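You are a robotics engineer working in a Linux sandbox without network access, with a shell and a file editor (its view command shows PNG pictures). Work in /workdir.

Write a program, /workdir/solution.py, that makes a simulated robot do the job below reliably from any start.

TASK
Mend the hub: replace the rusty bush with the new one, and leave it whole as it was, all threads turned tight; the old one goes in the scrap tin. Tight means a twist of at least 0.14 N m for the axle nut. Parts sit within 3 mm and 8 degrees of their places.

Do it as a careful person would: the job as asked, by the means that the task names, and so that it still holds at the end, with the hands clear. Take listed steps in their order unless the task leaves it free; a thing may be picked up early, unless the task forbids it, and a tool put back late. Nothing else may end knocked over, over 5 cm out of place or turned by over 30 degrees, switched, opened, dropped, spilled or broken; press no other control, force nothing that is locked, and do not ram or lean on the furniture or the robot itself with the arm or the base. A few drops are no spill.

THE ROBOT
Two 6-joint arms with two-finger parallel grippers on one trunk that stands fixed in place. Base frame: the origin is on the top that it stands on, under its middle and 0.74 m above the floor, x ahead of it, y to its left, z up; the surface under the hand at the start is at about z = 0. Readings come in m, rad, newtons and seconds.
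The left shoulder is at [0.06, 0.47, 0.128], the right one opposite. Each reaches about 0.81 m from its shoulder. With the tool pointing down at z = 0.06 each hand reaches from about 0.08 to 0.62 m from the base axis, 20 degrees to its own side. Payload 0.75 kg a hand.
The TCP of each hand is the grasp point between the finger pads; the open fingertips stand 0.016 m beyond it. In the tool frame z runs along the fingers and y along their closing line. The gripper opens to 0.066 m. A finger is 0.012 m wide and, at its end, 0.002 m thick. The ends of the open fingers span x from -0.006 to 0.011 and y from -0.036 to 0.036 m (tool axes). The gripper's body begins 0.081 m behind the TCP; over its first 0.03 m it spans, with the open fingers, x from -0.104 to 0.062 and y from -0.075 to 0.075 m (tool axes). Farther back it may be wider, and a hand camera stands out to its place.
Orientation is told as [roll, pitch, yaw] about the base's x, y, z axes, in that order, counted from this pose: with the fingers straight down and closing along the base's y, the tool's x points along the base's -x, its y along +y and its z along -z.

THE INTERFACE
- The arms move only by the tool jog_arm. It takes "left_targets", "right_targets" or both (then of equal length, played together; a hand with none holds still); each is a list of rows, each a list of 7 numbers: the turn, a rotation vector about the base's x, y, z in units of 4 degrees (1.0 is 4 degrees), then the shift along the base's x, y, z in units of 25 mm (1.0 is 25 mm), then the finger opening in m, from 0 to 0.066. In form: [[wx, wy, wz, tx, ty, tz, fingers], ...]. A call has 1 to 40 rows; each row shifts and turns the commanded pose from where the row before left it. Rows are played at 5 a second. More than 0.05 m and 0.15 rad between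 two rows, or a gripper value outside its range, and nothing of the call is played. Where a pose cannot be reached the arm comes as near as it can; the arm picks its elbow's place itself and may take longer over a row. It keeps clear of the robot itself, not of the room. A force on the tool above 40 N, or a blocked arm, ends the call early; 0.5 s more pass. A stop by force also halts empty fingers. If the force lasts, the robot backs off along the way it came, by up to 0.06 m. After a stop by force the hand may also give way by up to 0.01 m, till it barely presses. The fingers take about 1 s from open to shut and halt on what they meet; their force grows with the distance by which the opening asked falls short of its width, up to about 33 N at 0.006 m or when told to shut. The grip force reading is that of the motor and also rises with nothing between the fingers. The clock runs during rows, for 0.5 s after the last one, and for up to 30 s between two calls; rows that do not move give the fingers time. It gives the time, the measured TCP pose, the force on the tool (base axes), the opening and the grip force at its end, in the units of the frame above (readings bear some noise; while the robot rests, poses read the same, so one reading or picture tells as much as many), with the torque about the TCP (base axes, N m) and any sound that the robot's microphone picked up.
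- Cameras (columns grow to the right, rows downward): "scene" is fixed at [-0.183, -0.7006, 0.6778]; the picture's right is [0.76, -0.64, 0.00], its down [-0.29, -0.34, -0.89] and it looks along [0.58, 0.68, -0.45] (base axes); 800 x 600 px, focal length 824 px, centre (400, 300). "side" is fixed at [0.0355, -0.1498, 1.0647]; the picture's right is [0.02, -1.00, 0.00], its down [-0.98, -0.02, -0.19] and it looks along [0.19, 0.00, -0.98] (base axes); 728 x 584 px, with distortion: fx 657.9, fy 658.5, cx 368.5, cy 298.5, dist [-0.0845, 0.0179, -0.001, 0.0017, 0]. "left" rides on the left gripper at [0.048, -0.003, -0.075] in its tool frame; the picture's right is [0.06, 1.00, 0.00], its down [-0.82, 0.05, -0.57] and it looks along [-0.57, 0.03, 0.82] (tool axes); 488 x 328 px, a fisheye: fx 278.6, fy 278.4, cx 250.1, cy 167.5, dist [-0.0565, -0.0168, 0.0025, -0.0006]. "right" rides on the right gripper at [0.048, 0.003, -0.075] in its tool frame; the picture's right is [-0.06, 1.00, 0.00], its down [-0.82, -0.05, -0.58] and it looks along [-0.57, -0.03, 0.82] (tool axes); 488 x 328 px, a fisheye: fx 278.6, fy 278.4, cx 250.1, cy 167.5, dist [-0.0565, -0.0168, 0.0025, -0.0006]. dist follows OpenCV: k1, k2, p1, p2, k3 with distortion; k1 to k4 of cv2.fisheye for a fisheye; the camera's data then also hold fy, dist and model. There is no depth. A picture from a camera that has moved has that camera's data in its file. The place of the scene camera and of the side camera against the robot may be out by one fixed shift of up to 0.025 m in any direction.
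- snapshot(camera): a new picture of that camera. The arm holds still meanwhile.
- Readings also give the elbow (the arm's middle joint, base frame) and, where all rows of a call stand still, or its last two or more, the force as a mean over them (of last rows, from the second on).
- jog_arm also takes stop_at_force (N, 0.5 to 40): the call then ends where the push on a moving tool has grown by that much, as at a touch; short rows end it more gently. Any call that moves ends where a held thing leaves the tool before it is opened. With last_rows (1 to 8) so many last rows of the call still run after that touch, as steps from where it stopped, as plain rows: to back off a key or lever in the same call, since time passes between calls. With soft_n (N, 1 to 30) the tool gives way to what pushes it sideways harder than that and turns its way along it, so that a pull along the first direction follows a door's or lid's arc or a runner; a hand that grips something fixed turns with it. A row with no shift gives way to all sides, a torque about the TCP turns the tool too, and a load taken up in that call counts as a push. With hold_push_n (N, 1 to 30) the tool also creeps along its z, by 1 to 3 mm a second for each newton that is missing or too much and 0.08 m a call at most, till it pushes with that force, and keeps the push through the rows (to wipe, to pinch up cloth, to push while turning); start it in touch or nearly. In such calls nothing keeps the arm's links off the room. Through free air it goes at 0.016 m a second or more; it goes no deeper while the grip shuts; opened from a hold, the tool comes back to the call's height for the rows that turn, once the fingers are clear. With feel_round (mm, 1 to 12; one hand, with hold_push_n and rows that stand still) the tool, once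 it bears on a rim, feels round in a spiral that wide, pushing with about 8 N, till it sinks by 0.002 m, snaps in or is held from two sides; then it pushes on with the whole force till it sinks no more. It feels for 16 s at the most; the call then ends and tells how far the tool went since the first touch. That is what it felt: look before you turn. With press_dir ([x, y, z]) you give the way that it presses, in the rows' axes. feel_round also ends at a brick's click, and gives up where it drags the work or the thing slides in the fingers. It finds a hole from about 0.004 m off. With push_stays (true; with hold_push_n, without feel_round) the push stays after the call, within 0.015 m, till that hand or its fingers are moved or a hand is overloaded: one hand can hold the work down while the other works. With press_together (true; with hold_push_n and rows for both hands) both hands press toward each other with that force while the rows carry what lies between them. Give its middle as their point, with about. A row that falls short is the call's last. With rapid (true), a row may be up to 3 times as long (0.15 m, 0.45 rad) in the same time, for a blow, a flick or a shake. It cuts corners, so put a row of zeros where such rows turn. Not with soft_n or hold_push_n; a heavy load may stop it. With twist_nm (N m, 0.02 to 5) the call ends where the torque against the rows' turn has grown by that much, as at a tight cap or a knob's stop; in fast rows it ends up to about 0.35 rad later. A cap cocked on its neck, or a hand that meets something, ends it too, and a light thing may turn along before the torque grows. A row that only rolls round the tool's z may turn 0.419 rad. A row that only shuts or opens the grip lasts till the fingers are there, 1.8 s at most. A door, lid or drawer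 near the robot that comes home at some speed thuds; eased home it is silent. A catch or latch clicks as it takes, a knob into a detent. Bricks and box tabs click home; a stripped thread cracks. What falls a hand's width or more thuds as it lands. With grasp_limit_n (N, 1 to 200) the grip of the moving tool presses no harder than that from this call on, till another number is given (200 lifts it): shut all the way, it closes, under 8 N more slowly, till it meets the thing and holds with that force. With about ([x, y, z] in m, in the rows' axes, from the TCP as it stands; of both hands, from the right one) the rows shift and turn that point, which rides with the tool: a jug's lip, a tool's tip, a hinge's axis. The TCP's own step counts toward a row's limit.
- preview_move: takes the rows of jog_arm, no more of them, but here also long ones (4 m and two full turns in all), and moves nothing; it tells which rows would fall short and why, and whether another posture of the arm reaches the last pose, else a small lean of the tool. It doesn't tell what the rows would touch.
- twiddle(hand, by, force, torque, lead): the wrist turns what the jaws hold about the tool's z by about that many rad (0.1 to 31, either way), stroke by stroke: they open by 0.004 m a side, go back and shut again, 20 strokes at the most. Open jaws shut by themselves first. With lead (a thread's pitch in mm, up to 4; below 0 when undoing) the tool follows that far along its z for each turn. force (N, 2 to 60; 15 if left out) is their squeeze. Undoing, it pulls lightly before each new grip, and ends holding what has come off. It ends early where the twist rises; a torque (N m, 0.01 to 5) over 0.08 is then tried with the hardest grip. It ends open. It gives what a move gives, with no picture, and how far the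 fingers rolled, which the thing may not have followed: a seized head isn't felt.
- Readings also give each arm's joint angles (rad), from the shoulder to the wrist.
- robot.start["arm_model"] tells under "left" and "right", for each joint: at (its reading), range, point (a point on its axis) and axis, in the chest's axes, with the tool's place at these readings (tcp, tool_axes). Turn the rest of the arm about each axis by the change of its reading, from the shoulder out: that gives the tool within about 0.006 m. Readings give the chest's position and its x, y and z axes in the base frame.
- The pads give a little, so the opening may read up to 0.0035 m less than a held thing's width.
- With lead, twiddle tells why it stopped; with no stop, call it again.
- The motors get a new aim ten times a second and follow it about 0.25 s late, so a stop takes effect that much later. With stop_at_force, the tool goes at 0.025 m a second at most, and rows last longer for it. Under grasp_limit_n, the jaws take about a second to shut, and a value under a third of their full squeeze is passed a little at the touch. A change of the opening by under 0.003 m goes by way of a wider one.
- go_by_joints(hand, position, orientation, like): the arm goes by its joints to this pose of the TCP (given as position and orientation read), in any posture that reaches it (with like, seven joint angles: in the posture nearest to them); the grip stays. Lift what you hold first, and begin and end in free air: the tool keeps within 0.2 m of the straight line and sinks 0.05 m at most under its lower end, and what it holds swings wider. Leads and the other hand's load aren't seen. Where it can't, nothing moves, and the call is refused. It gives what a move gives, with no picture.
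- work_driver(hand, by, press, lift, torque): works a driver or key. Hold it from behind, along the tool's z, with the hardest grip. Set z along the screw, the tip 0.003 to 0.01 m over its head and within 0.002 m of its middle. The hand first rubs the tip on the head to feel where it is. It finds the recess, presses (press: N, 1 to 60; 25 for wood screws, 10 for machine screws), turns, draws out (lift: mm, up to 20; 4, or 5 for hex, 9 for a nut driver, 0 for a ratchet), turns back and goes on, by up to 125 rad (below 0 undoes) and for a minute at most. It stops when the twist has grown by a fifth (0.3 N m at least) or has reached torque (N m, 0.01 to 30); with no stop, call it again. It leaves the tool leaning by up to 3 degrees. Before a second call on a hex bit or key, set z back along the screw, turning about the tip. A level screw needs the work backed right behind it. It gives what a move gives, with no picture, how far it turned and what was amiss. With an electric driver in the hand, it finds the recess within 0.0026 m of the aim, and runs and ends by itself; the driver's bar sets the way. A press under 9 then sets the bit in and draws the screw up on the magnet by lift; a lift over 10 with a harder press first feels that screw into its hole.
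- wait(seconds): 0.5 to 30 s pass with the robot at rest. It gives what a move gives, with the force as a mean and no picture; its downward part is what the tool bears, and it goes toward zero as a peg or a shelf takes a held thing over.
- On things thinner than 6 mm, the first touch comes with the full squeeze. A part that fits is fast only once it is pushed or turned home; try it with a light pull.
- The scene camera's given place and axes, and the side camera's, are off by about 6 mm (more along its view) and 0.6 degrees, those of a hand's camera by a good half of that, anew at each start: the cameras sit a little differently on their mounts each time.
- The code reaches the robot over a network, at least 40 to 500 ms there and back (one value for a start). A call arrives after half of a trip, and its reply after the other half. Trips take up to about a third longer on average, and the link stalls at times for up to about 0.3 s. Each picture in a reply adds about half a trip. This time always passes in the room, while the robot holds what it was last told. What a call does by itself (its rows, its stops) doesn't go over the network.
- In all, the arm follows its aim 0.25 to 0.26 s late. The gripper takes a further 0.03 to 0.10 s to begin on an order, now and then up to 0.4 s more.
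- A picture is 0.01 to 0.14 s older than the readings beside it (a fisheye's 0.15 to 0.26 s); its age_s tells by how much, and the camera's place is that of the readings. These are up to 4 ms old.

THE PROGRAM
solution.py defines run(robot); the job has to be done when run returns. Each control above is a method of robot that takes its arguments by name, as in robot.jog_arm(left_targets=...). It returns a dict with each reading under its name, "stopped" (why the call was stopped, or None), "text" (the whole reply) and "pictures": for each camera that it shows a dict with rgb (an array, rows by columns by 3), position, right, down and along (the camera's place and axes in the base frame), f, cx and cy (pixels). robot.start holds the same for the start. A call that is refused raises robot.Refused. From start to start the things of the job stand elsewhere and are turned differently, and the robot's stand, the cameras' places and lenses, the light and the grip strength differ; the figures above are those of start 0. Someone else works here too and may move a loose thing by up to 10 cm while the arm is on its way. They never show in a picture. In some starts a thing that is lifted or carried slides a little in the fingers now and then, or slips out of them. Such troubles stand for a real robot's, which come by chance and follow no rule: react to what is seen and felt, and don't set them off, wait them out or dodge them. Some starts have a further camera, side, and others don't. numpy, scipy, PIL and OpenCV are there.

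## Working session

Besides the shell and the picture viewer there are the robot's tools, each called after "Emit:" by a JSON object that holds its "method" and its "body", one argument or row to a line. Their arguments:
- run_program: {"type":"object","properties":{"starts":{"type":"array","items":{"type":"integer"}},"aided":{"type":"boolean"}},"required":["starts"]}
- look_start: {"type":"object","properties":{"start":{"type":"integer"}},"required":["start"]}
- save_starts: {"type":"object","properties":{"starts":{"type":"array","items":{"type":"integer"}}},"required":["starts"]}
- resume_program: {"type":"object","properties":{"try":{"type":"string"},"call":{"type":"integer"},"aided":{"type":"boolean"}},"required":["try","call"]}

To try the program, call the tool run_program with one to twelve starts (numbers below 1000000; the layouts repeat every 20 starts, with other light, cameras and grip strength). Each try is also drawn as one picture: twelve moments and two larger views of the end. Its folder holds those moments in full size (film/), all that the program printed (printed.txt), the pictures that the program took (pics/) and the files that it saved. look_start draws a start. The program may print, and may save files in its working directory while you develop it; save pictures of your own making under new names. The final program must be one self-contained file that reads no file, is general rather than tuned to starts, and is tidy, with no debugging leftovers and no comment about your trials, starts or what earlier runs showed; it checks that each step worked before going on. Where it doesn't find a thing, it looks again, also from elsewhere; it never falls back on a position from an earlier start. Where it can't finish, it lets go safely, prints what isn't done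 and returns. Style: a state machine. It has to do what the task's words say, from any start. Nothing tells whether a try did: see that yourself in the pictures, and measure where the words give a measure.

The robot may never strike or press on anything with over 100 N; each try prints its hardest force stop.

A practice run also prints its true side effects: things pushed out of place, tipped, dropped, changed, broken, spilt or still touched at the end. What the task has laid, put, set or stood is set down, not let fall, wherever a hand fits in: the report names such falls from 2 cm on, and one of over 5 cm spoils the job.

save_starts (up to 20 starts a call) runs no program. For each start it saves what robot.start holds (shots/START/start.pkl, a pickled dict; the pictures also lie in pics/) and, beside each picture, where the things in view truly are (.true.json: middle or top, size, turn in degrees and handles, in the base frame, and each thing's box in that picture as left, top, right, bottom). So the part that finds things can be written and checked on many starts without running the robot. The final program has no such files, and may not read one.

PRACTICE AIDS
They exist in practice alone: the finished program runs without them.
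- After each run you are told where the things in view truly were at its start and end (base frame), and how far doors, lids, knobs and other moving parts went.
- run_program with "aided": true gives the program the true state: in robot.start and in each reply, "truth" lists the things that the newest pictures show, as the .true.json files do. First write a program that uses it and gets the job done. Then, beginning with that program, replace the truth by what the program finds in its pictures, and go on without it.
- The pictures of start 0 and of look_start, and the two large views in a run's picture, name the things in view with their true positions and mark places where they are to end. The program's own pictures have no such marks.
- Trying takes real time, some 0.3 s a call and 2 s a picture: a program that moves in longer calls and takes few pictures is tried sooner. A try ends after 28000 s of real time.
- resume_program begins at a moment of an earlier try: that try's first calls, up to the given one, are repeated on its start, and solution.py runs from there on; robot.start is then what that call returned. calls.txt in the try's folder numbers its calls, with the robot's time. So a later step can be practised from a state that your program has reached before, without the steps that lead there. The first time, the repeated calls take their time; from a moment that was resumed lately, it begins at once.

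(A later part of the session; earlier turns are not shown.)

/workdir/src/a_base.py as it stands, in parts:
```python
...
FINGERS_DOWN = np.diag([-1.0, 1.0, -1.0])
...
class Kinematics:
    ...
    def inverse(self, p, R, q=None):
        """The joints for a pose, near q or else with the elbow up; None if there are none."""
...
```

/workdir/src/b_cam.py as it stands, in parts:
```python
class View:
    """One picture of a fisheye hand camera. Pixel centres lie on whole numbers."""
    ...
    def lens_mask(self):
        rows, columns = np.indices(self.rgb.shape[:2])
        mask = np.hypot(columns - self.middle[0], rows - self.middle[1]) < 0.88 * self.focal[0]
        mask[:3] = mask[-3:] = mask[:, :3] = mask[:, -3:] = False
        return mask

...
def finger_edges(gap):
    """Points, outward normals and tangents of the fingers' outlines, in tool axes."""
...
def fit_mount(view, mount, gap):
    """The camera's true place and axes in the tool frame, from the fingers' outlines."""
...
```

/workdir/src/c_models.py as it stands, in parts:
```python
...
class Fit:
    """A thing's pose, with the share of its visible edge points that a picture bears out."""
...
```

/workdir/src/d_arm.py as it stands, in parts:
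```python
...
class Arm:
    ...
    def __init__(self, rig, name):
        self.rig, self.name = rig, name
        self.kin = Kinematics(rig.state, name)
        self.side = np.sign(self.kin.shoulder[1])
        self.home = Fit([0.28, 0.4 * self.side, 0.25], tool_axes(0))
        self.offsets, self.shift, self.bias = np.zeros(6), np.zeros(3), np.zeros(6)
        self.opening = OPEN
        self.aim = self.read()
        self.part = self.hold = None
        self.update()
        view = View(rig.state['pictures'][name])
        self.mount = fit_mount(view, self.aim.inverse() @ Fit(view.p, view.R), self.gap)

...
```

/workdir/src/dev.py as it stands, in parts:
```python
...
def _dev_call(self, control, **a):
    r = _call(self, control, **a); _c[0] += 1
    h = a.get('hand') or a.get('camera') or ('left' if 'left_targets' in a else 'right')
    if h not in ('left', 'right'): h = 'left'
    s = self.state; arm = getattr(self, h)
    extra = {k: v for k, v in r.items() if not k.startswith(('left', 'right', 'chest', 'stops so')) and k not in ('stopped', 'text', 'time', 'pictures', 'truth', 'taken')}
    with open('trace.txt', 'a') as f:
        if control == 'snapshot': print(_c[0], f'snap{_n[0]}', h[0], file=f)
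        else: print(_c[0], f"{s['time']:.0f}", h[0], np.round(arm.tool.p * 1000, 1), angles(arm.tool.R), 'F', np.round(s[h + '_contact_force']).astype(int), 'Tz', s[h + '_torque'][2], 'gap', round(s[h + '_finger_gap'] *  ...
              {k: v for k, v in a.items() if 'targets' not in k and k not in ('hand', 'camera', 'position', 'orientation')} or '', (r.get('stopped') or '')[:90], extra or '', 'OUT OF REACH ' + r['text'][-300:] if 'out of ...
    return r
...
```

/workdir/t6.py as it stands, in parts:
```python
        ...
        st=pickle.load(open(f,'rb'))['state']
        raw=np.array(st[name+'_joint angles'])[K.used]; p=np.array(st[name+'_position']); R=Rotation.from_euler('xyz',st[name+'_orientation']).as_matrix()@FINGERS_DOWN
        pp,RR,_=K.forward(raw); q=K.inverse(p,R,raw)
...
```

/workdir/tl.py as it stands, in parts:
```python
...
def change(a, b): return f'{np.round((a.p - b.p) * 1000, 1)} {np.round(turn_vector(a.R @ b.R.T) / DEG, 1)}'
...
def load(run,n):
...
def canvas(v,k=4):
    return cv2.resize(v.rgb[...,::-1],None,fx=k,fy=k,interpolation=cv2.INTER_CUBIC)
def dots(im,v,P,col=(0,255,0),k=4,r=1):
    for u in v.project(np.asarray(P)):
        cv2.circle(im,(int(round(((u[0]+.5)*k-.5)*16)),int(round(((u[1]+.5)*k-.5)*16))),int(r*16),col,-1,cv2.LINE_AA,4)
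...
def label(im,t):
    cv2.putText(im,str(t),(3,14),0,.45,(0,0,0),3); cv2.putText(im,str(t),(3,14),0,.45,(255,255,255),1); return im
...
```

```bash
cd /workdir && python3 sm.py 035 | cut -c1-330 | grep -v "rust :"
```

```text
== 035_start11
   survey@0 findloose@11 offnut@22 offspacer@120 offsprock@145 findrusty@169 scraprust@172 fitnewbus@205 fitsprock@235 fitspacer@284 fitnut@319 runnutdow@346 tightennu@418 withdraw@433
   twists: twists [0.13 0.3 0.31
   seen height: 1.2
   lowered: 6.3 | 5.1 | 11.1 | -2.9 | 0.2 | -2.7 | -1. | 0.7
   lift: -5.1/3.4 | -7.1/-6.7 | -0.3/-0.2 | 0.6/2.2 | 2.9/-1.6 | 4.3/-1.1 | 3.5/-1.1 | 6.3/1.0 | 0.4/-4.1 | -0.0/-1.1 | 5.0/-5.8 | 4.9/-5.1 | 2.1/-2.0 | 1.8/-1.5 | 1.2/-0.3 | 1.6/-2.3
   seated: bush 1.0 | sprocket 0.95 | spacer 0.62 | seated 0.77
   low: ['in hand rusty bush 0.57 [ 0.2 -0', 'in hand rusty bush 0.54 [-0.2  0', 'in hand axle nut 0.6 [0. 0. 0.] ']
   grip worst xy 1.1 z -1.9..3.8 18
== 035_start12
   survey@0 findloose@11 offnut@47 offspacer@144 offsprock@172 findrusty@197 scraprust@200 fitnewbus@232 fitsprock@267 fitsprock@285 fitspacer@342 fitnut@379 runnutdow@406 tightennu@468 withdraw@484
   twists: twists [0.14 0.17 0.28 0.31
   seen height: -0.2
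   lowered: -3.2 | 3.5 | 7.8 | 5.2 | -3. | -2. | -2.4 | -1.2
   lift: -1.6/0.0 | -0.3/-2.4 | -0.9/-3.2 | 0.5/-2.9 | 5.9/-5.5 | 5.9/1.8 | 1.8/-2.0 | 3.1/-0.7 | 5.5/-3.3 | 6.5/0.4 | 3.5/-3.9 | 3.2/-3.7 | 4.9/-4.6 | 4.7/-4.5 | 0.4/-3.1 | 0.2/-1.7 | -0.3/-1.0 | -0.5/-0.1
   seated: bush 1.0 | sprocket 0.93 | spacer 0.68 | seated 0.79
   low: ['recognise new bush 0.3 [ 7.9 -0.', 'recognise new bush 0.3 [6.4 7.8 ', 'recognise new bush 0.36 [ 9.9  3', 'recognise new bush 0.41 [ 4.8 -0', 'recognise new bush 0.42 [-12.   ', 'in hand rusty bush 0.61 [-0.1 -0', 'in hand rusty bush 0.52 [ 0.4 -0', 'nut 0.62 [-0.6 -0.1  7.6] 58']
   grip worst xy 1.4 z -1.0..2.2 18
== 035_start15
   survey@0 findloose@11 offnut@22 offspacer@117 offsprock@143 findrusty@167 scraprust@170 fitnewbus@202 fitsprock@232 fitspacer@281 fitnut@317 runnutdow@347 tightennu@414 withdraw@430
   twists: twists [0.15 0.26 0.25 0.26
   seen height: 1.9
   lowered: -4.4 | 7.5 | 10.8 | 4.6 | 0. | 0.8 | 2.4 | 1.6
   lift: -0.9/-0.3 | -0.0/-5.9 | 4.0/1.2 | 2.5/-0.2 | 3.7/-2.2 | 2.1/0.6 | 2.4/-3.6 | 3.1/-0.4 | 0.6/-2.7 | 2.1/-1.6 | 5.7/-5.9 | 5.0/-6.6 | 0.4/-2.1 | 0.0/-1.1 | -0.8/-1.1 | -1.1/-1.3
   seated: bush 1.0 | sprocket 0.95 | spacer 0.72 | seated 0.84
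   low: ['nut 0.53 [-0.1  0.1 -0.2] 5', 'in hand rusty bush 0.52 [ 0.  -0']
   grip worst xy 1.4 z -1.6..0.7 18
== 035_start16
   survey@0 findloose@11 offnut@29 offspacer@139 offsprock@164 offsprock@179 findrusty@181 scraprust@184 fitnewbus@219 fitsprock@278 fitspacer@324 fitnut@357 runnutdow@391 tightennu@448 withdraw@464
   twists: twists [0.17 0.23 0.32 0.34
   seen height: 1.9
   lowered: -4.4 | 6. | 5.8 | 7.1 | -0.7 | -1.7 | -0.4 | 1.4
   lift: 9.8/-12.5 | -1.0/-1.9 | -0.9/2.4 | 1.1/-3.8 | 0.4/-0.6 | 2.8/-7.8 | 2.5/-5.3 | 3.0/1.5 | 2.6/2.4 | -1.9/1.0 | -1.8/-1.5 | 2.5/-2.3 | 1.7/-2.7 | 1.4/-3.4 | 2.4/-5.1 | 3.3/-2.4 | 1.9/-1.9 | -1.0/-0.1 | -0.9/1.3
   seated: bush 1.0 | sprocket 0.94 | spacer 0.63 | seated 0.93
   low: []
   grip worst xy 1.5 z -1.8..1.4 20
== 035_start17
   survey@0 findloose@11 offnut@40 offspacer@129 offsprock@155 findrusty@184 scraprust@187 scraprust@247 fitnewbus@251 fitsprock@282 fitspacer@328 fitnut@357 runnutdow@384 tightennu@453 withdraw@466
   twists: twists [0.1 0.2 0.26 0.28
   seen height: 0.3
   lowered: -5.8 | 7.2 | -7.3 | -20.2 | -16.2 | 0.4 | -2.5 | 2.4 | -0.1
   lift: 0.2/-2.6 | 0.0/-3.3 | -0.9/0.6 | -0.3/-1.2 | 2.7/0.2 | 2.7/-2.9 | 2.7/-1.5 | 5.3/2.9 | 3.1/-0.5 | 2.0/-4.2 | 0.4/-3.6 | 0.7/-3.8 | 2.4/-1.6 | 2.2/-0.7 | -0.4/-1.8 | -0.8/-0.8
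   seated: bush 0.99 | sprocket 0.97 | spacer 0.53 | seated 0.95
   low: ['recognise new bush 0.03 [22.2 14', 'in hand rusty bush 0.57 [ 0.   0', 'nut 0.53 [0.  0.1 0.1] 34']
   grip worst xy 1.4 z -2.5..1.0 18
== 035_start18
   survey@0 findloose@11 findloose@62 findloose@107 findloose@152 findloose@195 findloose@241 findloose@284
   twists: 
   seen height: 
   lowered: 
   lift: 
   seated: 
   low: ['recognise new bush 0.25 [-13.3  ', 'recognise new bush 0.22 [-5.6 20', 'recognise new bush 0.35 [ 12.8 -', 'recognise new bush 0.27 [ 5.2 12', 'recognise new bush 0.22 [-9.9  5', 'recognise new bush 0.17 [ 2.  -6', 'recognise new bush 0.2 [-27.7  2', 'recognise new bush 0.25 [-12.5  ', 'recognise new bush 0.45 [ 14.4 -
== 035_start19
   survey@0 findloose@11 offnut@38 offspacer@143 offsprock@166 findrusty@197 scraprust@200 fitnewbus@231 fitsprock@264 fitspacer@315 fitnut@349 runnutdow@384 tightennu@458 withdraw@473
   twists: twists [0.13 0.25 0.23 0.27
   seen height: 3.5
   lowered: 12.8 | 12.7 | 11.5 | -6.1 | 8.2 | -0.4 | -2.4 | -1.8 | 3.3
   lift: -2.4/-6.7 | 0.2/-1.6 | 0.0/4.6 | 1.3/-6.2 | 2.4/-4.5 | 4.6/-5.9 | 1.3/-0.1 | 2.1/1.6 | 4.7/-4.0 | 4.7/-2.3 | 0.8/-3.2 | 2.0/-4.3 | -0.7/-2.0 | -0.4/-1.9 | -0.8/0.4 | -0.6/-0.4
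   seated: bush 1.0 | sprocket 0.95 | spacer 0.7 | seated 0.73
   low: ['recognise new bush 0.17 [-6.2 -4', 'recognise new bush 0.32 [15.6 -8', 'recognise new bush 0.28 [-16.5  ', 'in hand spacer 0.63 [-0.4 -0.1  ', 'in hand spacer 0.59 [-0.1 -0.   ']
   grip worst xy 0.9 z -1.2..4.9 20
== 035_start34
   survey@0 findloose@11 offnut@22 offspacer@115 offsprock@142 findrusty@169 scraprust@172 fitnewbus@205 fitsprock@237 fitspacer@288 fitnut@321 runnutdow@352 tightennu@409 withdraw@424
   twists: twists [0.2 0.24 0.26 0.24
   seen height: 0.4
   lowered: -4.2 | 0.8 | -1.1 | 5.6 | -0.8 | -2.8 | -0.6 | 0.1
   lift: 1.8/-2.0 | -0.9/1.4 | 1.8/-4.3 | 4.1/2.5 | 4.2/-3.7 | 6.6/1.2 | 3.7/-5.7 | 2.1/2.4 | 3.5/-2.2 | 2.6/-1.9 | 0.1/-2.6 | -0.0/-5.5 | -1.5/-2.2 | -2.0/-0.3 | 0.1/-0.4 | 0.3/-2.4
   seated: bush 1.0 | sprocket 0.93 | spacer 0.65 | seated 0.91
   low: ['nut 0.56 [-0.3 -0.2  1.1] 19']
   grip worst xy 1.1 z -1.0..1.0 19
== 035_start4
   survey@0 findloose@11 offnut@26 offspacer@117 offsprock@149 findrusty@175 scraprust@178 fitnewbus@215 fitsprock@244 fitspacer@291 fitnut@325 fitnut@356 runnutdow@386 tightennu@459 withdraw@474
   twists: twists [0.24 0.24 0.28
   seen height: 1.0
   lowered: -4.2 | -6.4 | 5.3 | 0.2 | -0.4 | -3.1 | 0.7 | -2.9 | 0.5
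   lift: 2.3/-4.1 | 2.5/1.3 | 1.3/-1.6 | 1.3/-2.8 | 3.7/0.5 | 6.4/-9.1 | 2.1/1.4 | 3.0/-0.2 | -0.9/-0.9 | -1.1/-1.1 | 6.0/-6.1 | 5.4/-5.0 | -1.4/-1.0 | -2.0/1.8 | 0.1/-1.2 | -0.2/-1.6 | -0.5/-0.9 | -0.7/-0.7
   seated: bush 1.0 | sprocket 0.98 | spacer 0.75 | seated 0.7
   low: ['recognise new bush 0.1 [ 8.3 12.', 'in hand rusty bush 0.54 [ 0.4 -0', 'in hand spacer 0.62 [ 1.  -0.5 -', 'in hand spacer 0.54 [ 0.1 -0.  -', 'nut 0.25 [0.1 0.  5.3] 36', 'nut 0.55 [-0.3  0.   5.9] 26', 'nut 0.55 [-0.2  0.   5.3] 25']
   grip worst xy 0.9 z -0.9..1.8 19
== 035_start5
   survey@0 findloose@11 findloose@20 offnut@45 offspacer@143 offsprock@173 findrusty@197 scraprust@200 fitnewbus@233 fitsprock@268 fitspacer@314 fitnut@353 runnutdow@395 tightennu@461 withdraw@476
   twists: twists [0.25 0.29 0.33
   seen height: 6.5 | 1.6
   lowered: -3.4 | -5.5 | 6.6 | 6. | 0.5 | -2.1 | -0.4 | 6.5 | 1.4
   lift: -5.7/-6.1 | -5.5/-6.7 | 0.9/-1.6 | 1.7/-4.4 | 4.1/-1.7 | 3.2/-4.9 | -0.9/0.4 | -0.5/-3.9 | 2.5/-2.3 | 3.0/-1.2 | 3.0/-4.6 | 2.8/-3.4 | -1.7/0.2 | -1.8/-0.5 | -1.3/0.6 | -1.1/-0.3
   seated: bush 1.0 | sprocket 0.96 | spacer 0.58 | seated 0.79
   low: ['recognise new bush 0.29 [10.2 -9', 'recognise new bush 0.36 [-19.  -', 'in hand spacer 0.61 [-0.1 -0.2  ', 'nut 0.6 [-0.2 -0.   0.2] 28']
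   grip worst xy 0.9 z -0.9..1.7 18
== 035_start6
   survey@0 findloose@11 offnut@22 offspacer@99 offsprock@126 findrusty@153 scraprust@156 fitnewbus@197 fitnewbus@210 fitsprock@214 fitspacer@265 fitnut@300 runnutdow@327 tightennu@396 withdraw@413
   twists: [0.06 0.17 0.23 0.28 0.36
   seen height: 1.2
   lowered: 9.5 | -0.9 | 5.2 | -11.9 | -2.8 | 0.5 | 1.
   lift: 0.6/-5.4 | 0.6/-5.0 | -0.7/-2.6 | 0.7/-2.7 | 5.1/-0.5 | 5.0/-9.9 | 1.4/-1.4 | 4.2/-0.1 | -0.2/0.5 | -0.2/-0.6 | 4.3/-5.0 | 3.2/-6.5 | -0.8/-0.6 | -1.7/-0.5 | -0.3/-3.0 | 0.6/-3.5
   seated: bush 0.61 | sprocket 0.96 | spacer 0.63 | seated 0.88
   low: ['in hand rusty bush 0.63 [ 0.3 -0', 'recognise new bush 0.21 [ 16.3 -', 'nut 0.6 [-0.4  0.1  6.6] -1']
   grip worst xy 1.0 z -8.3..1.9 18
== 035_start9
   survey@0 findloose@11 offnut@22 offspacer@120 offsprock@146 findrusty@171 scraprust@174 fitnewbus@206 fitsprock@237 fitspacer@284 fitnut@319 fitnut@322 fitnut@325 runnutdow@351 tightennu@410 withdraw@424
   twists: twists [0.19 0.22 0.26 0.25
   seen height: 2.3
   lowered: -7.3 | 5.8 | 3.3 | 7.3 | 0.3 | 0.1 | -1. | 2.2
   lift: -0.6/3.8 | -1.6/-5.2 | -1.7/-4.0 | -3.1/-6.9 | 2.3/-4.2 | 2.6/1.8 | 3.4/-1.0 | 4.4/2.3 | 1.3/-0.5 | 0.5/0.2 | 2.2/-6.0 | 1.9/-4.5 | 0.9/-2.0 | 1.0/-1.9 | -0.9/-0.4 | -1.4/0.4
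   seated: bush 1.0 | sprocket 0.95 | spacer 0.57 | seated 0.98
   low: []
   grip worst xy 1.3 z -0.9..2.7 19
```

```bash
cd /workdir && awk '/scrap_rusty_bush at call/,/fit_sprocket at call/' runs/035_start6/trace.txt | cut -c1-170
```

```text
   # ===== scrap_rusty_bush at call 156
157 315 l [146.7 237.1 178.7] [  0.    0.4 -69.9] F [ 2 -3 -2] Tz 0.04 gap 65.7    
158 snap37 l
159 318 l [131.9 235.5 212.8] [ -0.1   0.4 -73.2] F [ 0  2 -5] Tz 0.01 gap 65.7    
160 snap38 l
   # tin [0.1449 0.1818 0.04  ] 0
161 323 l [291.3  25.7 195.7] [ -0.   -0.5 -62.7] F [-6 13 -7] Tz 0.03 gap 65.7    
162 snap39 l
   # hub 0.92 [-0.2  1.   0.1] [0.1 0.1 0. ]
163 325 l [291.6  24.7 195.7] [  0.1  -0.5 -62.8] F [-7 13 -6] Tz 0.01 gap 45.6    
164 328 l [269.2  27.2 125.4] [  0.    0.1 -60.2] F [ 0 -1  0] Tz 0.0 gap 45.6    
165 snap40 l
   # hub 0.87 [-0.3 -0.1 -1.2] [-0.3 -0.4  0.1]
166 330 l [269.3  27.5 107.2] [ -0.1   0.3 -60.2] F [-1  2 -3] Tz 0.02 gap 45.6    
167 332 l [269.8  26.  111.3] [ -0.1   0.1 -60.1] F [ 2 -2  2] Tz 0.0 gap 45.6    
168 333 l [270.   26.1 110.5] [  0.    0.1 -60.5] F [ 0 -1  0] Tz 0.0 gap 45.6    
169 335 l [269.3  26.4 110. ] [ -0.1   0.2 -60.4] F [-2  2  0] Tz -0.02 gap 45.6    
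170 336 l [269.6  26.5 110. ] [  0.    0.2 -60.4] F [0 1 0] Tz 0.02 gap 24.8    
171 338 l [269.9  25.7 118.6] [  0.    0.4 -60.3] F [ 0  0 -1] Tz 0.02 gap 24.8    
   # lift 1.4 [0.3, 0.0, -1.4]
172 340 l [269.2  26.2 136.8] [  0.    0.8 -60.5] F [ 2 -6  0] Tz 0.01 gap 24.8    
   # lift 4.2 [2.1, -6.1, -0.1]
173 snap41 l
   # in hand rusty bush 0.85 [-0.4  0.7 -0.4] [0. 0. 0.]
174 345 l [147.3 180.  195.4] [ -0.1   0.4 -73.3] F [ 3 -8  3] Tz -0.04 gap 24.8    
175 snap42 l
   # in hand rusty bush 0.9 [ 0.1 -0.2  0.1] [0. 0. 0.]
   # tin [0.1492 0.1799 0.04  ] 0
176 348 l [150.  176.6  97.9] [  0.1   0.4 -70.1] F [ 0  0 -4] Tz -0.02 gap 24.8    
177 snap43 l
   # in hand rusty bush 0.63 [ 0.3 -0.   0.1] [0. 0. 0.]
   # tin under 1.0
178 350 l [149.8 175.7  65.9] [  0.    0.3 -70.3] F [ 0 -2  0] Tz 0.03 gap 24.8    
179 snap44 l
   # in hand rusty bush 0.7 [-0.1 -0.3  0.1] [0. 0. 0.]
180 352 l [149.5 176.2  63.3] [ -0.1   0.1 -70.3] F [ 0  3 -3] Tz 0.0 gap 24.8    
181 354 l [149.3 176.7  59.1] [  0.2   0.4 -69.8] F [ 0  0 -4] Tz 0.02 gap 24.8    
182 355 l [149.4 176.5  57.1] [  0.1   0.3 -70. ] F [ 0  1 -3] Tz -0.03 gap 24.8    
183 357 l [149.  176.5  53.7] [  0.1   0.2 -70.3] F [ 0 -2 -1] Tz -0.02 gap 24.8    
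184 358 l [148.8 177.3  50. ] [  0.    0.6 -70.2] F [ 0  1 -4] Tz -0.06 gap 24.8    
185 360 l [148.8 176.3  48.7] [ -0.1   0.3 -70.2] F [ 0 -1  3] Tz -0.11 gap 24.8    
186 362 l [150.1 175.   46.2] [  0.2  -0.2 -69.8] F [ 0  0 -3] Tz 0.05 gap 24.9    
187 363 l [150.1 174.7  44.2] [  0.2  -0.3 -69.9] F [-1 -1  0] Tz 0.05 gap 24.9    
188 365 l [150.  173.5  41.3] [ -0.1  -0.5 -70. ] F [-1  3  0] Tz 0.06 gap 24.8    
189 367 l [150.  173.6  38.6] [  0.   -0.5 -70.2] F [ 0 -3  1] Tz -0.03 gap 24.8    
190 368 l [150.2 173.5  35.4] [  0.1  -0.5 -70. ] F [ 1 -3  4] Tz -0.04 gap 24.8    
191 370 l [150.2 172.7  33. ] [  0.2  -0.6 -70.1] F [ 2 -4  3] Tz -0.03 gap 24.8    
192 372 l [149.9 171.5  30.6] [  0.2  -0.7 -70.3] F [-1  4 13] Tz 0.04 gap 24.8    
193 374 l [149.5 170.6  32.2] [  0.3  -1.  -70.2] F [ 0 -4 -1] Tz -0.04 gap 24.8    
   # lowered [ -0.9  -5.7 -11.9] [-1.  -0.6 -0.1]
194 375 l [149.1 170.5  32.2] [  0.2  -1.  -70.2] F [ 2 -2  0] Tz 0.0 gap 41.7    
195 377 l [147.3 169.8  52.5] [  0.1  -1.2 -70. ] F [0 0 0] Tz -0.02 gap 41.7    
196 380 l [133.8 228.5 182.3] [ -0.1  -0.4 -73.1] F [ 0 -5  2] Tz 0.02 gap 65.6    
197 snap45 l
   # tin [0.1457 0.1746 0.04  ] 0
   # ===== fit_new_bush at call 197
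198 384 l [266.3 269.   92.6] [  0.    0.1 -44.7] F [ 2 -2  0] Tz -0.02 gap 65.6    
199 snap46 l
   # recognise new bush 1.0 [-0.6 -0.9  1.8] [ 0.1 -0.  -0. ]
200 385 l [266.1 268.8  92.6] [ -0.1   0.1 -44.6] F [ 2 -3  0] Tz -0.05 gap 45.8    
201 387 l [270.2 261.1  62. ] [  0.    0.1 -39.6] F [-1  1 -2] Tz -0.05 gap 45.8    
202 snap47 l
   # recognise new bush 1.0 [-0.1  0.1  0.1] [0.  0.2 0. ]
203 389 l [272.6 260.4  47.6] [  0.1   0.1 -39.8] F [ 5 -4 -1] Tz 0.02 gap 45.8    
204 391 l [272.3 260.2  47.7] [ -0.    0.1 -39.7] F [ 3 -2  0] Tz -0.03 gap 24.9    
205 392 l [271.5 260.5  57.9] [  0.1   0.1 -39.6] F [ 3 -1  0] Tz 0.02 gap 24.9    
   # lift -0.2 [2.9, -1.4, 0.5]
206 395 l [271.9 260.6  77.9] [  0.2   0.1 -39.5] F [ 3 -3 -1] Tz 0.03 gap 24.9    
   # lift -0.2 [3.2, -3.3, -0.6]
207 snap48 l
   # in hand new bush 1.0 [-0.3  0.3 -0.2] [0. 0. 0.]
208 398 l [269.9  94.9 134. ] [ -0.1   0.8 -54. ] F [  6 -11   1] Tz -0.02 gap 0.0  stopped in row 14 (left hand): the held thing left the tool; the commanded pose is now
   # fit_new_bush: the new bush slipped out
209 399 l [269.6  95.8 133.2] [ -0.1   0.7 -54.1] F [ 5 -8  0] Tz 0.01 gap 16.1    
210 401 l [268.2  99.1 160. ] [ -0.1   0.4 -54.3] F [ 2 -4  1] Tz 0.0 gap 16.1    
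   # ===== fit_new_bush at call 210
211 404 l [265.5 107.8  88.4] [ -0.1  -5.5 -60.9] F [-1  2 -2] Tz 0.02 gap 16.1    
212 snap49 l
   # recognise new bush 0.21 [ 16.3 -10.5  -1.6] [0.1 0.  0. ]
213 408 l [291.9  25.5 193. ] [ -0.   -0.2 -62.5] F [ 3 -5  2] Tz -0.04 gap 16.1    
214 snap50 l
   # seated new bush 0.61 [ 0.3  3.4 12. ] [-0.1  0.1 -0. ] [ 0.3  0.8 -0. ]
   # ===== fit_sprocket at call 214
```

View /workdir/runs/035_start6/film.png

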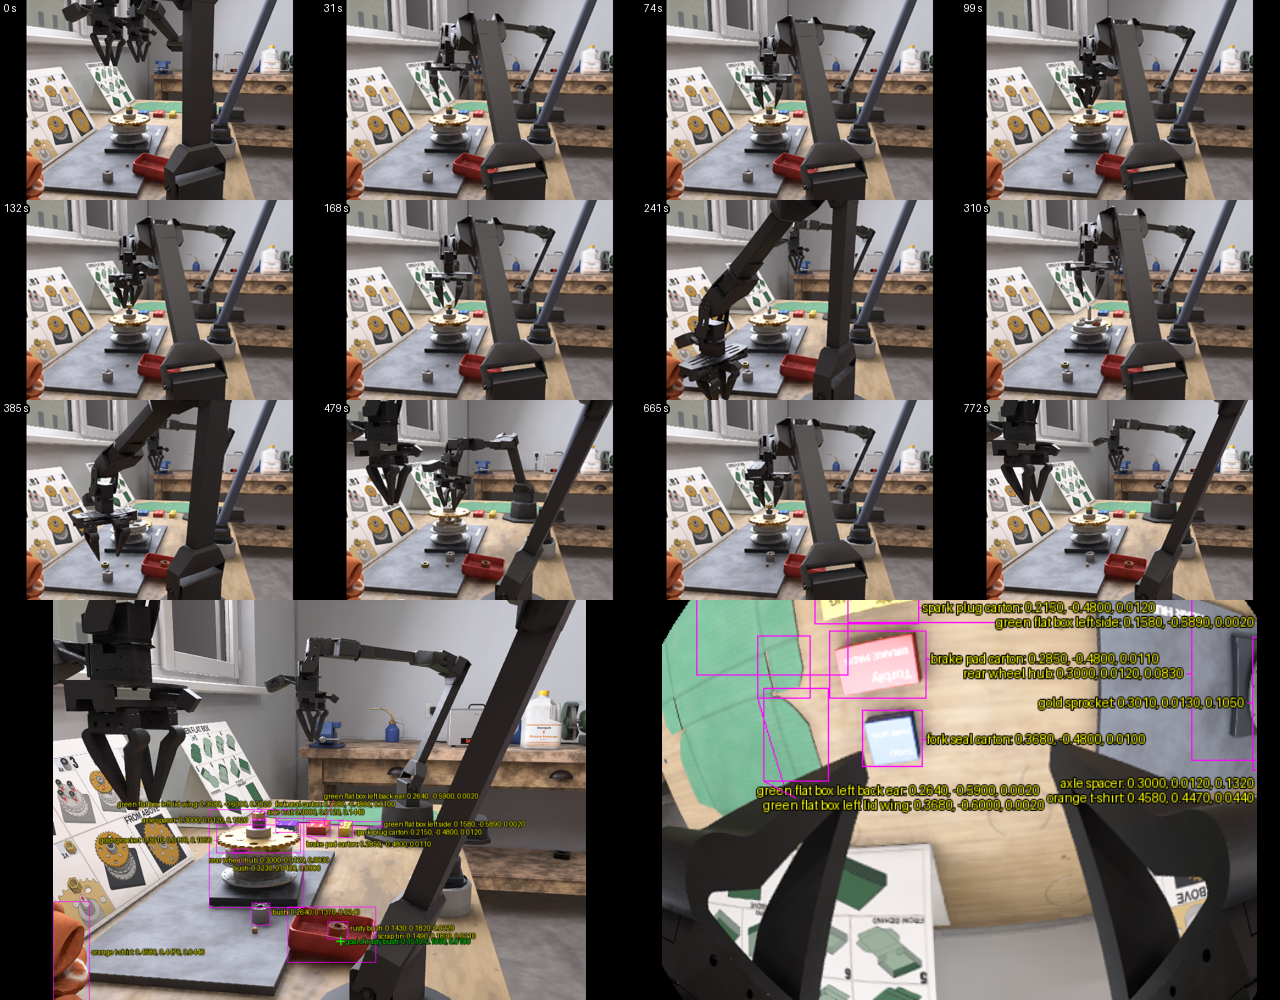

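```bash
cd /workdir && grep "# tin \[" runs/035_start6/trace.txt runs/035_start17/trace.txt runs/033_start0/trace.txt runs/029_start10/trace.txt | cut -c1-100; awk '/find_loose_things at call 11/,/find_loose_things at call 62/' runs/035_start18/trace.txt | grep -v " [lr] \[" | cut -c1-330 | sed 's/array//g; s/  */ /g' | head -40
```

```text
runs/035_start6/trace.txt:   # tin [0.1633 0.1859 0.04  ] 172
runs/035_start6/trace.txt:   # tin [0.1449 0.1818 0.04  ] 0
runs/035_start6/trace.txt:   # tin [0.1492 0.1799 0.04  ] 0
runs/035_start6/trace.txt:   # tin [0.1457 0.1746 0.04  ] 0
runs/035_start17/trace.txt:   # tin [0.1536 0.2483 0.04  ] 82
runs/035_start17/trace.txt:   # tin [0.1476 0.2446 0.04  ] 82
runs/035_start17/trace.txt:   # tin [0.1504 0.2451 0.04  ] 82
runs/035_start17/trace.txt:   # tin [0.1435 0.245  0.04  ] 90
runs/033_start0/trace.txt:   # tin [0.1745 0.0965 0.04  ] 112
runs/033_start0/trace.txt:   # tin [0.151  0.1112 0.04  ] 90
runs/033_start0/trace.txt:   # tin [0.1493 0.1035 0.04  ] 90
runs/033_start0/trace.txt:   # tin [0.1502 0.1149 0.04  ] 90
runs/029_start10/trace.txt:   # tin [0.1897 0.0666 0.04  ] 82
runs/029_start10/trace.txt:   # tin [0.1671 0.0682 0.04  ] 90
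runs/029_start10/trace.txt:   # tin [0.1707 0.0601 0.04  ] 90
runs/029_start10/trace.txt:   # tin [0.1707 0.0619 0.04  ] 82
 # ===== find_loose_things at call 11
13 snap4 l
15 snap5 l
 # tin [0.3019 0.1365 0.04 ] 7
17 snap6 l
 # scan [0.22 0.08 0.01] [(([ 0.241, -0.054, 0.026]), 0.44), (([0.274, 0.137, 0.036]), 0.28), (([0.319, 0.14 , 0.037]), 0.29), (([ 0.275, -0.04 , 0.029]), 0.5), (([0.306, 0.131, 0.019]), 0.19), (([ 0.267, -0.033, 0.019]), 0.19), (([ 0.262, -0.073, 0.019]), 0.18), (([0.231, 0.011, 0.0
19 snap7 l
 # scan [0.18 0.14 0.01] [(([ 0.217, -0.016, 0.025]), 0.35), (([0.242, 0.146, 0.024]), 0.34), (([0.198, 0.033, 0.034]), 0.26), (([0.158, 0.192, 0.037]), 0.12), (([0.204, 0.014, 0.019]), 0.23), (([ 0.236, -0.012, 0.019]), 0.19), (([0.123, 0.026, 0.019]), 0.18), (([0.218, 0.004, 0.019]),
21 snap8 l
 # scan [0.18 0. 0.01] [(([ 0.273, -0.011, 0.028]), 0.47), (([ 0.173, -0. , 0.032]), 0.29), (([0.252, 0.092, 0.03 ]), 0.25), (([0.226, 0.041, 0.026]), 0.31), (([0.214, 0.07 , 0.019]), 0.21), (([0.243, 0.038, 0.019]), 0.2), (([0.218, 0.045, 0.019]), 0.2), (([0.197, 0.047, 0.019]), 0
24 snap9 l
 # scan [0.36 0.14 0.01] [(([0.431, 0.228, 0.035]), 0.38), (([0.275, 0.105, 0.036]), 0.32), (([0.425, 0.245, 0.024]), 0.58), (([0.418, 0.209, 0.023]), 0.32), (([0.411, 0.224, 0.019]), 0.37), (([ 0.32 , -0.015, 0.019]), 0.27), (([0.396, 0.209, 0.019]), 0.26), (([0.413, 0.245, 0.019]), 0.
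26 snap10 l
 # recognise new bush 0.25 [-13.3 -6.2 8.3] [ 0. -0.1 -0. ]
28 snap11 l
 # recognise new bush 0.22 [-5.6 20.8 8.1] [ 0.2 0.1 29.4]
30 snap12 l
 # scan [0.36 0. 0.01] [(([ 0.266, -0.082, 0.037]), 0.42), (([ 0.351, -0.165, 0.024]), 0.42), (([ 0.312, -0.063, 0.032]), 0.54), (([ 0.301, -0.121, 0.029]), 0.26), (([ 0.326, -0.065, 0.019]), 0.26), (([ 0.36 , -0.153, 0.019]), 0.25), (([ 0.306, -0.153, 0.019]), 0.24), (([ 0.301,
32 snap13 l
 # scan [0.18 0.28 0.01] [(([0.087, 0.238, 0.042]), 0.85), (([0.129, 0.197, 0.024]), 0.29), (([0.254, 0.371, 0.039]), 0.44), (([0.271, 0.166, 0.029]), 0.19), (([0.083, 0.247, 0.019]), 0.27), (([0.098, 0.229, 0.019]), 0.26), (([0.279, 0.158, 0.019]), 0.21), (([0.228, 0.356, 0.019]), 0.21)
34 snap14 l
 # recognise new bush 0.35 [ 12.8 -12.9 -8.1] [ 0. -0. -0.]
36 snap15 l
 # scan [0.36 0.28 0.01] [(([0.425, 0.245, 0.036]), 0.49), (([0.405, 0.229, 0.03 ]), 0.32), (([0.431, 0.144, 0.025]), 0.35), (([0.39 , 0.126, 0.034]), 0.35), (([0.383, 0.237, 0.019]), 0.34), (([0.376, 0.303, 0.019]), 0.3), (([0.322, 0.125, 0.019]), 0.28), (([0.384, 0.253, 0.019]), 0.26)]
38 snap16 l
 # recognise new bush 0.27 [ 5.2 12.2 0.4] [-0. -0. 17.1]
40 snap17 l
 # recognise new bush 0.22 [-9.9 5.5 -0.1] [ 0.2 -0.1 -25.6]
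42 snap18 l
 # scan [0.36 0.42 0.01] [(([0.474, 0.336, 0.035]), 0.33), (([0.341, 0.332, 0.031]), 0.25), (([0.276, 0.387, 0.024]), 0.24), (([0.508, 0.417, 0.034]), 0.27), (([0.352, 0.308, 0.019]), 0.23), (([0.472, 0.325, 0.019]), 0.21), (([0.338, 0.29 , 0.019]), 0.2), (([0.37 , 0.315, 0.019]), 0.17)]
45 snap19 r
 # scan [ 0.18 -0.14 0.01] [(([ 0.282, -0.114, 0.029]), 0.38), (([ 0.21 , -0.139, 0.035]), 0.26), (([ 0.315, -0.097, 0.024]), 0.53), (([ 0.21 , -0.151, 0.027]), 0.33), (([ 0.207, -0.139, 0.019]), 0.26), (([ 0.278, -0.009, 0.019]), 0.24), (([ 0.192, -0.178, 0.019]), 0.23), (([ 0.2
47 snap20 r
 # scan [ 0.36 -0.14 0.01] [(([ 0.401, -0.041, 0.033]), 0.64), (([0.392, 0.025, 0.027]), 0.36), (([ 0.354, -0.05 , 0.026]), 0.32), (([ 0.333, -0.12 , 0.036]), 0.4), (([0.38 , 0.027, 0.019]), 0.32), (([ 0.397, -0.021, 0.019]), 0.29), (([0.402, 0.014, 0.019]), 0.28), (([ 0.366, -0.055
49 snap21 r
 # recognise new bush 0.17 [ 2. -6.7 -0.5] [-0. -0. 0.]
53 snap22 l
 # recognise new bush 0.2 [-27.7 24.9 3. ] [ 0. 0.1 21.2]
57 snap23 r
 # scan [ 0.18 -0.28 0.01] [(([ 0.194, -0.248, 0.029]), 0.19), (([ 0.212, -0.159, 0.028]), 0.32), (([ 0.041, -0.195, 0.034]), 0.38), (([ 0.21 , -0.198, 0.035]), 0.36), (([ 0.205, -0.195, 0.019]), 0.23), (([ 0.226, -0.157, 0.019]), 0.21), (([ 0.21 , -0.15 , 0.019]), 0.2), (([ 0.23
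```

```bash
cd /workdir && head -24 runs/035_start18/trace.txt | cut -c1-170; cat > t.py <<'E'
from tl import *
ims=[label(load('035_start18',n).rgb[...,::-1].copy(),n) for n in (0,1,2,3,5,13)]
cv2.imwrite('v/a.png',np.vstack([np.hstack(ims[:3]),np.hstack(ims[3:])]))
E
python3 t.py
```

```text
   # mount 0.375 0.9711538461538461
   # ===== survey at call 0
1 2 l [280.8 398.9 247.4] [ 0.3  1.1 -0. ] F [ 6 -2  6] Tz 0.01 gap 65.9    
2 4 r [ 280.8 -399.1  247.1] [-0.3  0.8  0.1] F [6 2 4] Tz 0.0 gap 65.9    
3 11 r [304.6 -65.2 257.6] [-0.1 -9.9 59.1] F [2 4 1] Tz -0.02 gap 65.9    
4 snap0 r
5 15 r [ 303.8 -104.1  214. ] [-0.  -0.  56.9] F [ 1  1 -1] Tz 0.01 gap 65.9    
6 snap1 r
   # hub 0.8538461538461538 0.9282051282051282 [ 0.3177 -0.0811  0.1129]
7 18 r [309.1 -97.  198. ] [-0.2 -0.4 56.5] F [-2 -3 -2] Tz 0.02 gap 65.9    
8 snap2 r
   # hub 0.93 [ 0.2  0.3 -0.2] [-0.1 -0.1  0.1]
9 24 r [ 280.  -400.1  251.3] [ 0.3 -0.2  0. ] F [3 1 2] Tz -0.01 gap 65.9    
10 31 l [273.7 -51.5 190.1] [  0.  -20.2 -64.8] F [-2  7 -2] Tz -0.06 gap 65.9    
11 snap3 l
   # hub 0.87 [-16.6  -9.2  -5.1] [ -8.1  13.2 -17.3]
   # ===== find_loose_things at call 11
12 37 l [236.3 147.3 182.7] [ -0.    0.3 -57. ] F [-1  1 -3] Tz 0.05 gap 65.9    
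13 snap4 l
14 40 l [253.1 156.6 219.2] [ -0.2   0.4 -54.1] F [-3  3 -4] Tz 0.07 gap 65.9    
15 snap5 l
   # tin [0.3019 0.1365 0.04  ] 7
16 43 l [176.5 108.4 168.2] [  0.2  -0.3 -68. ] F [ 1 -2  0] Tz 0.08 gap 65.9    
17 snap6 l
```

View /workdir/v/a.png

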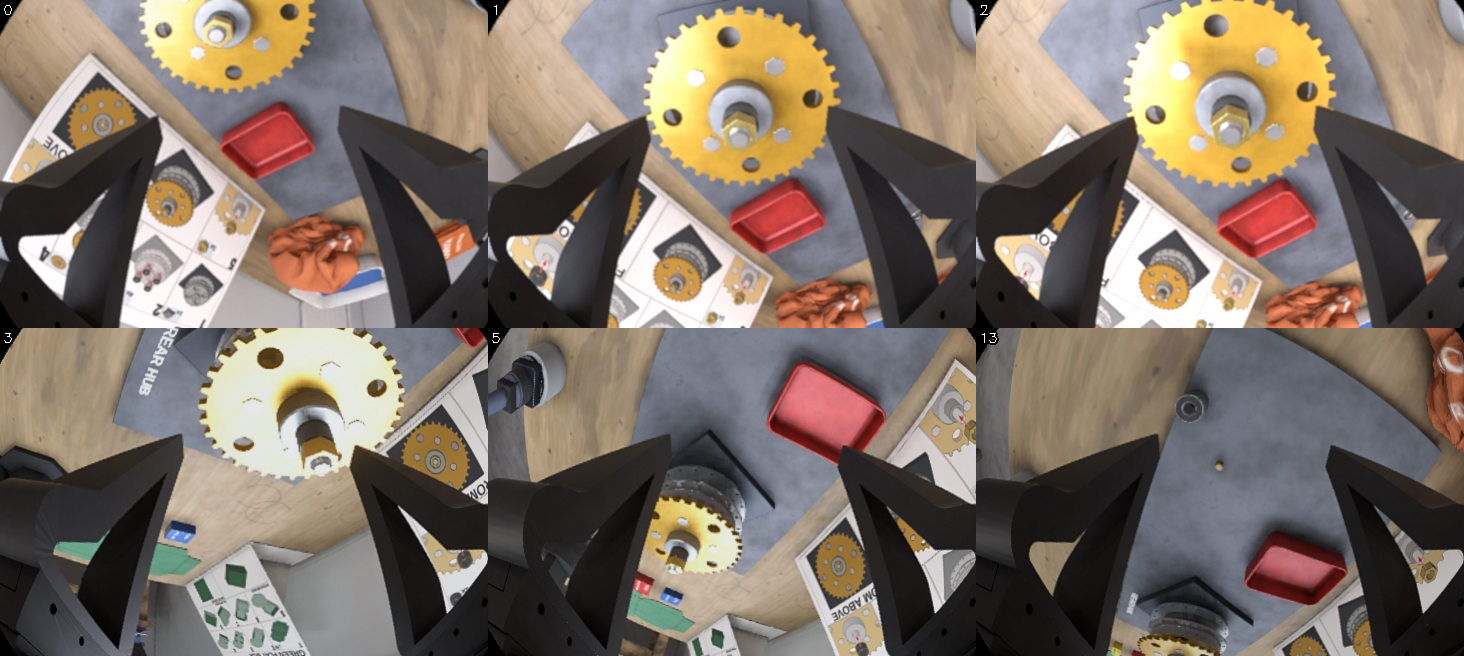

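```bash
cd /workdir && grep -h "# mount" runs/03[2-5]*/trace.txt | awk '{printf "%.2f/%.2f ",$3,$4}'; echo; cat > t.py <<'E'
from tl import *
d=pickle.load(open(glob.glob('runs/035_start18/ck0000*')[0],'rb'))['start']
name='left'
read=Fit(d[name+'_position'], Rotation.from_euler('xyz', d[name+'_orientation']).as_matrix() @ FINGERS_DOWN)
v=View(d['pictures'][name]); nominal=read.inverse()@Fit(v.p,v.R)
m=fit_mount(v,nominal,d[name+'_finger_gap']); print(m.share,change(m,nominal))
P=finger_edges(d[name+'_finger_gap'])[0]
im=canvas(v,2); dots(im,v,P,k=2); v.p,v.R=nominal.p,nominal.R; dots(im,v,P,(0,0,255),k=2)
for n in (3,4,5,6,7,13):
    w=load('035_start18',n); w.clear=w.lens_mask(); m=fit_mount(w,nominal,w.meta['state']['left_finger_gap']); print(n,m.share,change(m,nominal))
w.p,w.R=m.p,m.R; im2=canvas(w,2); dots(im2,w,P,k=2)
cv2.imwrite('v/a.png',np.vstack([im,im2]))
E
python3 t.py
```

```text
0.95/0.97 0.98/0.96 0.98/1.00 0.95/0.96 1.00/1.00 1.00/1.00 0.95/0.97 0.98/0.96 0.92/0.94 0.96/0.98 1.00/1.00 0.99/1.00 0.98/1.00 0.98/0.96 0.97/1.00 0.38/0.97 0.99/0.97 0.99/0.96 1.00/0.99 0.99/0.98 0.99/0.98 0.96/0.99 
0.375 [ 1.1 30.1  3.6] [16.9 -3.   9.9]
3 0.9807692307692307 [-0.2 -7.5 -3.7] [0.1 0.2 0. ]
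4 0.8076923076923077 [-2.4 -2.7  4.5] [0.5 0.1 1.4]
5 0.7884615384615384 [-2.4 -2.7  4.5] [0.5 0.1 1.4]
6 0.9423076923076923 [-0.1 -7.5 -3.7] [0.1 0.1 0. ]
7 0.9903846153846154 [-0.2 -7.5 -3.7] [0.2 0.1 0. ]
13 0.8269230769230769 [-2.5 -2.6  4.5] [0.5 0.1 1.4]
```

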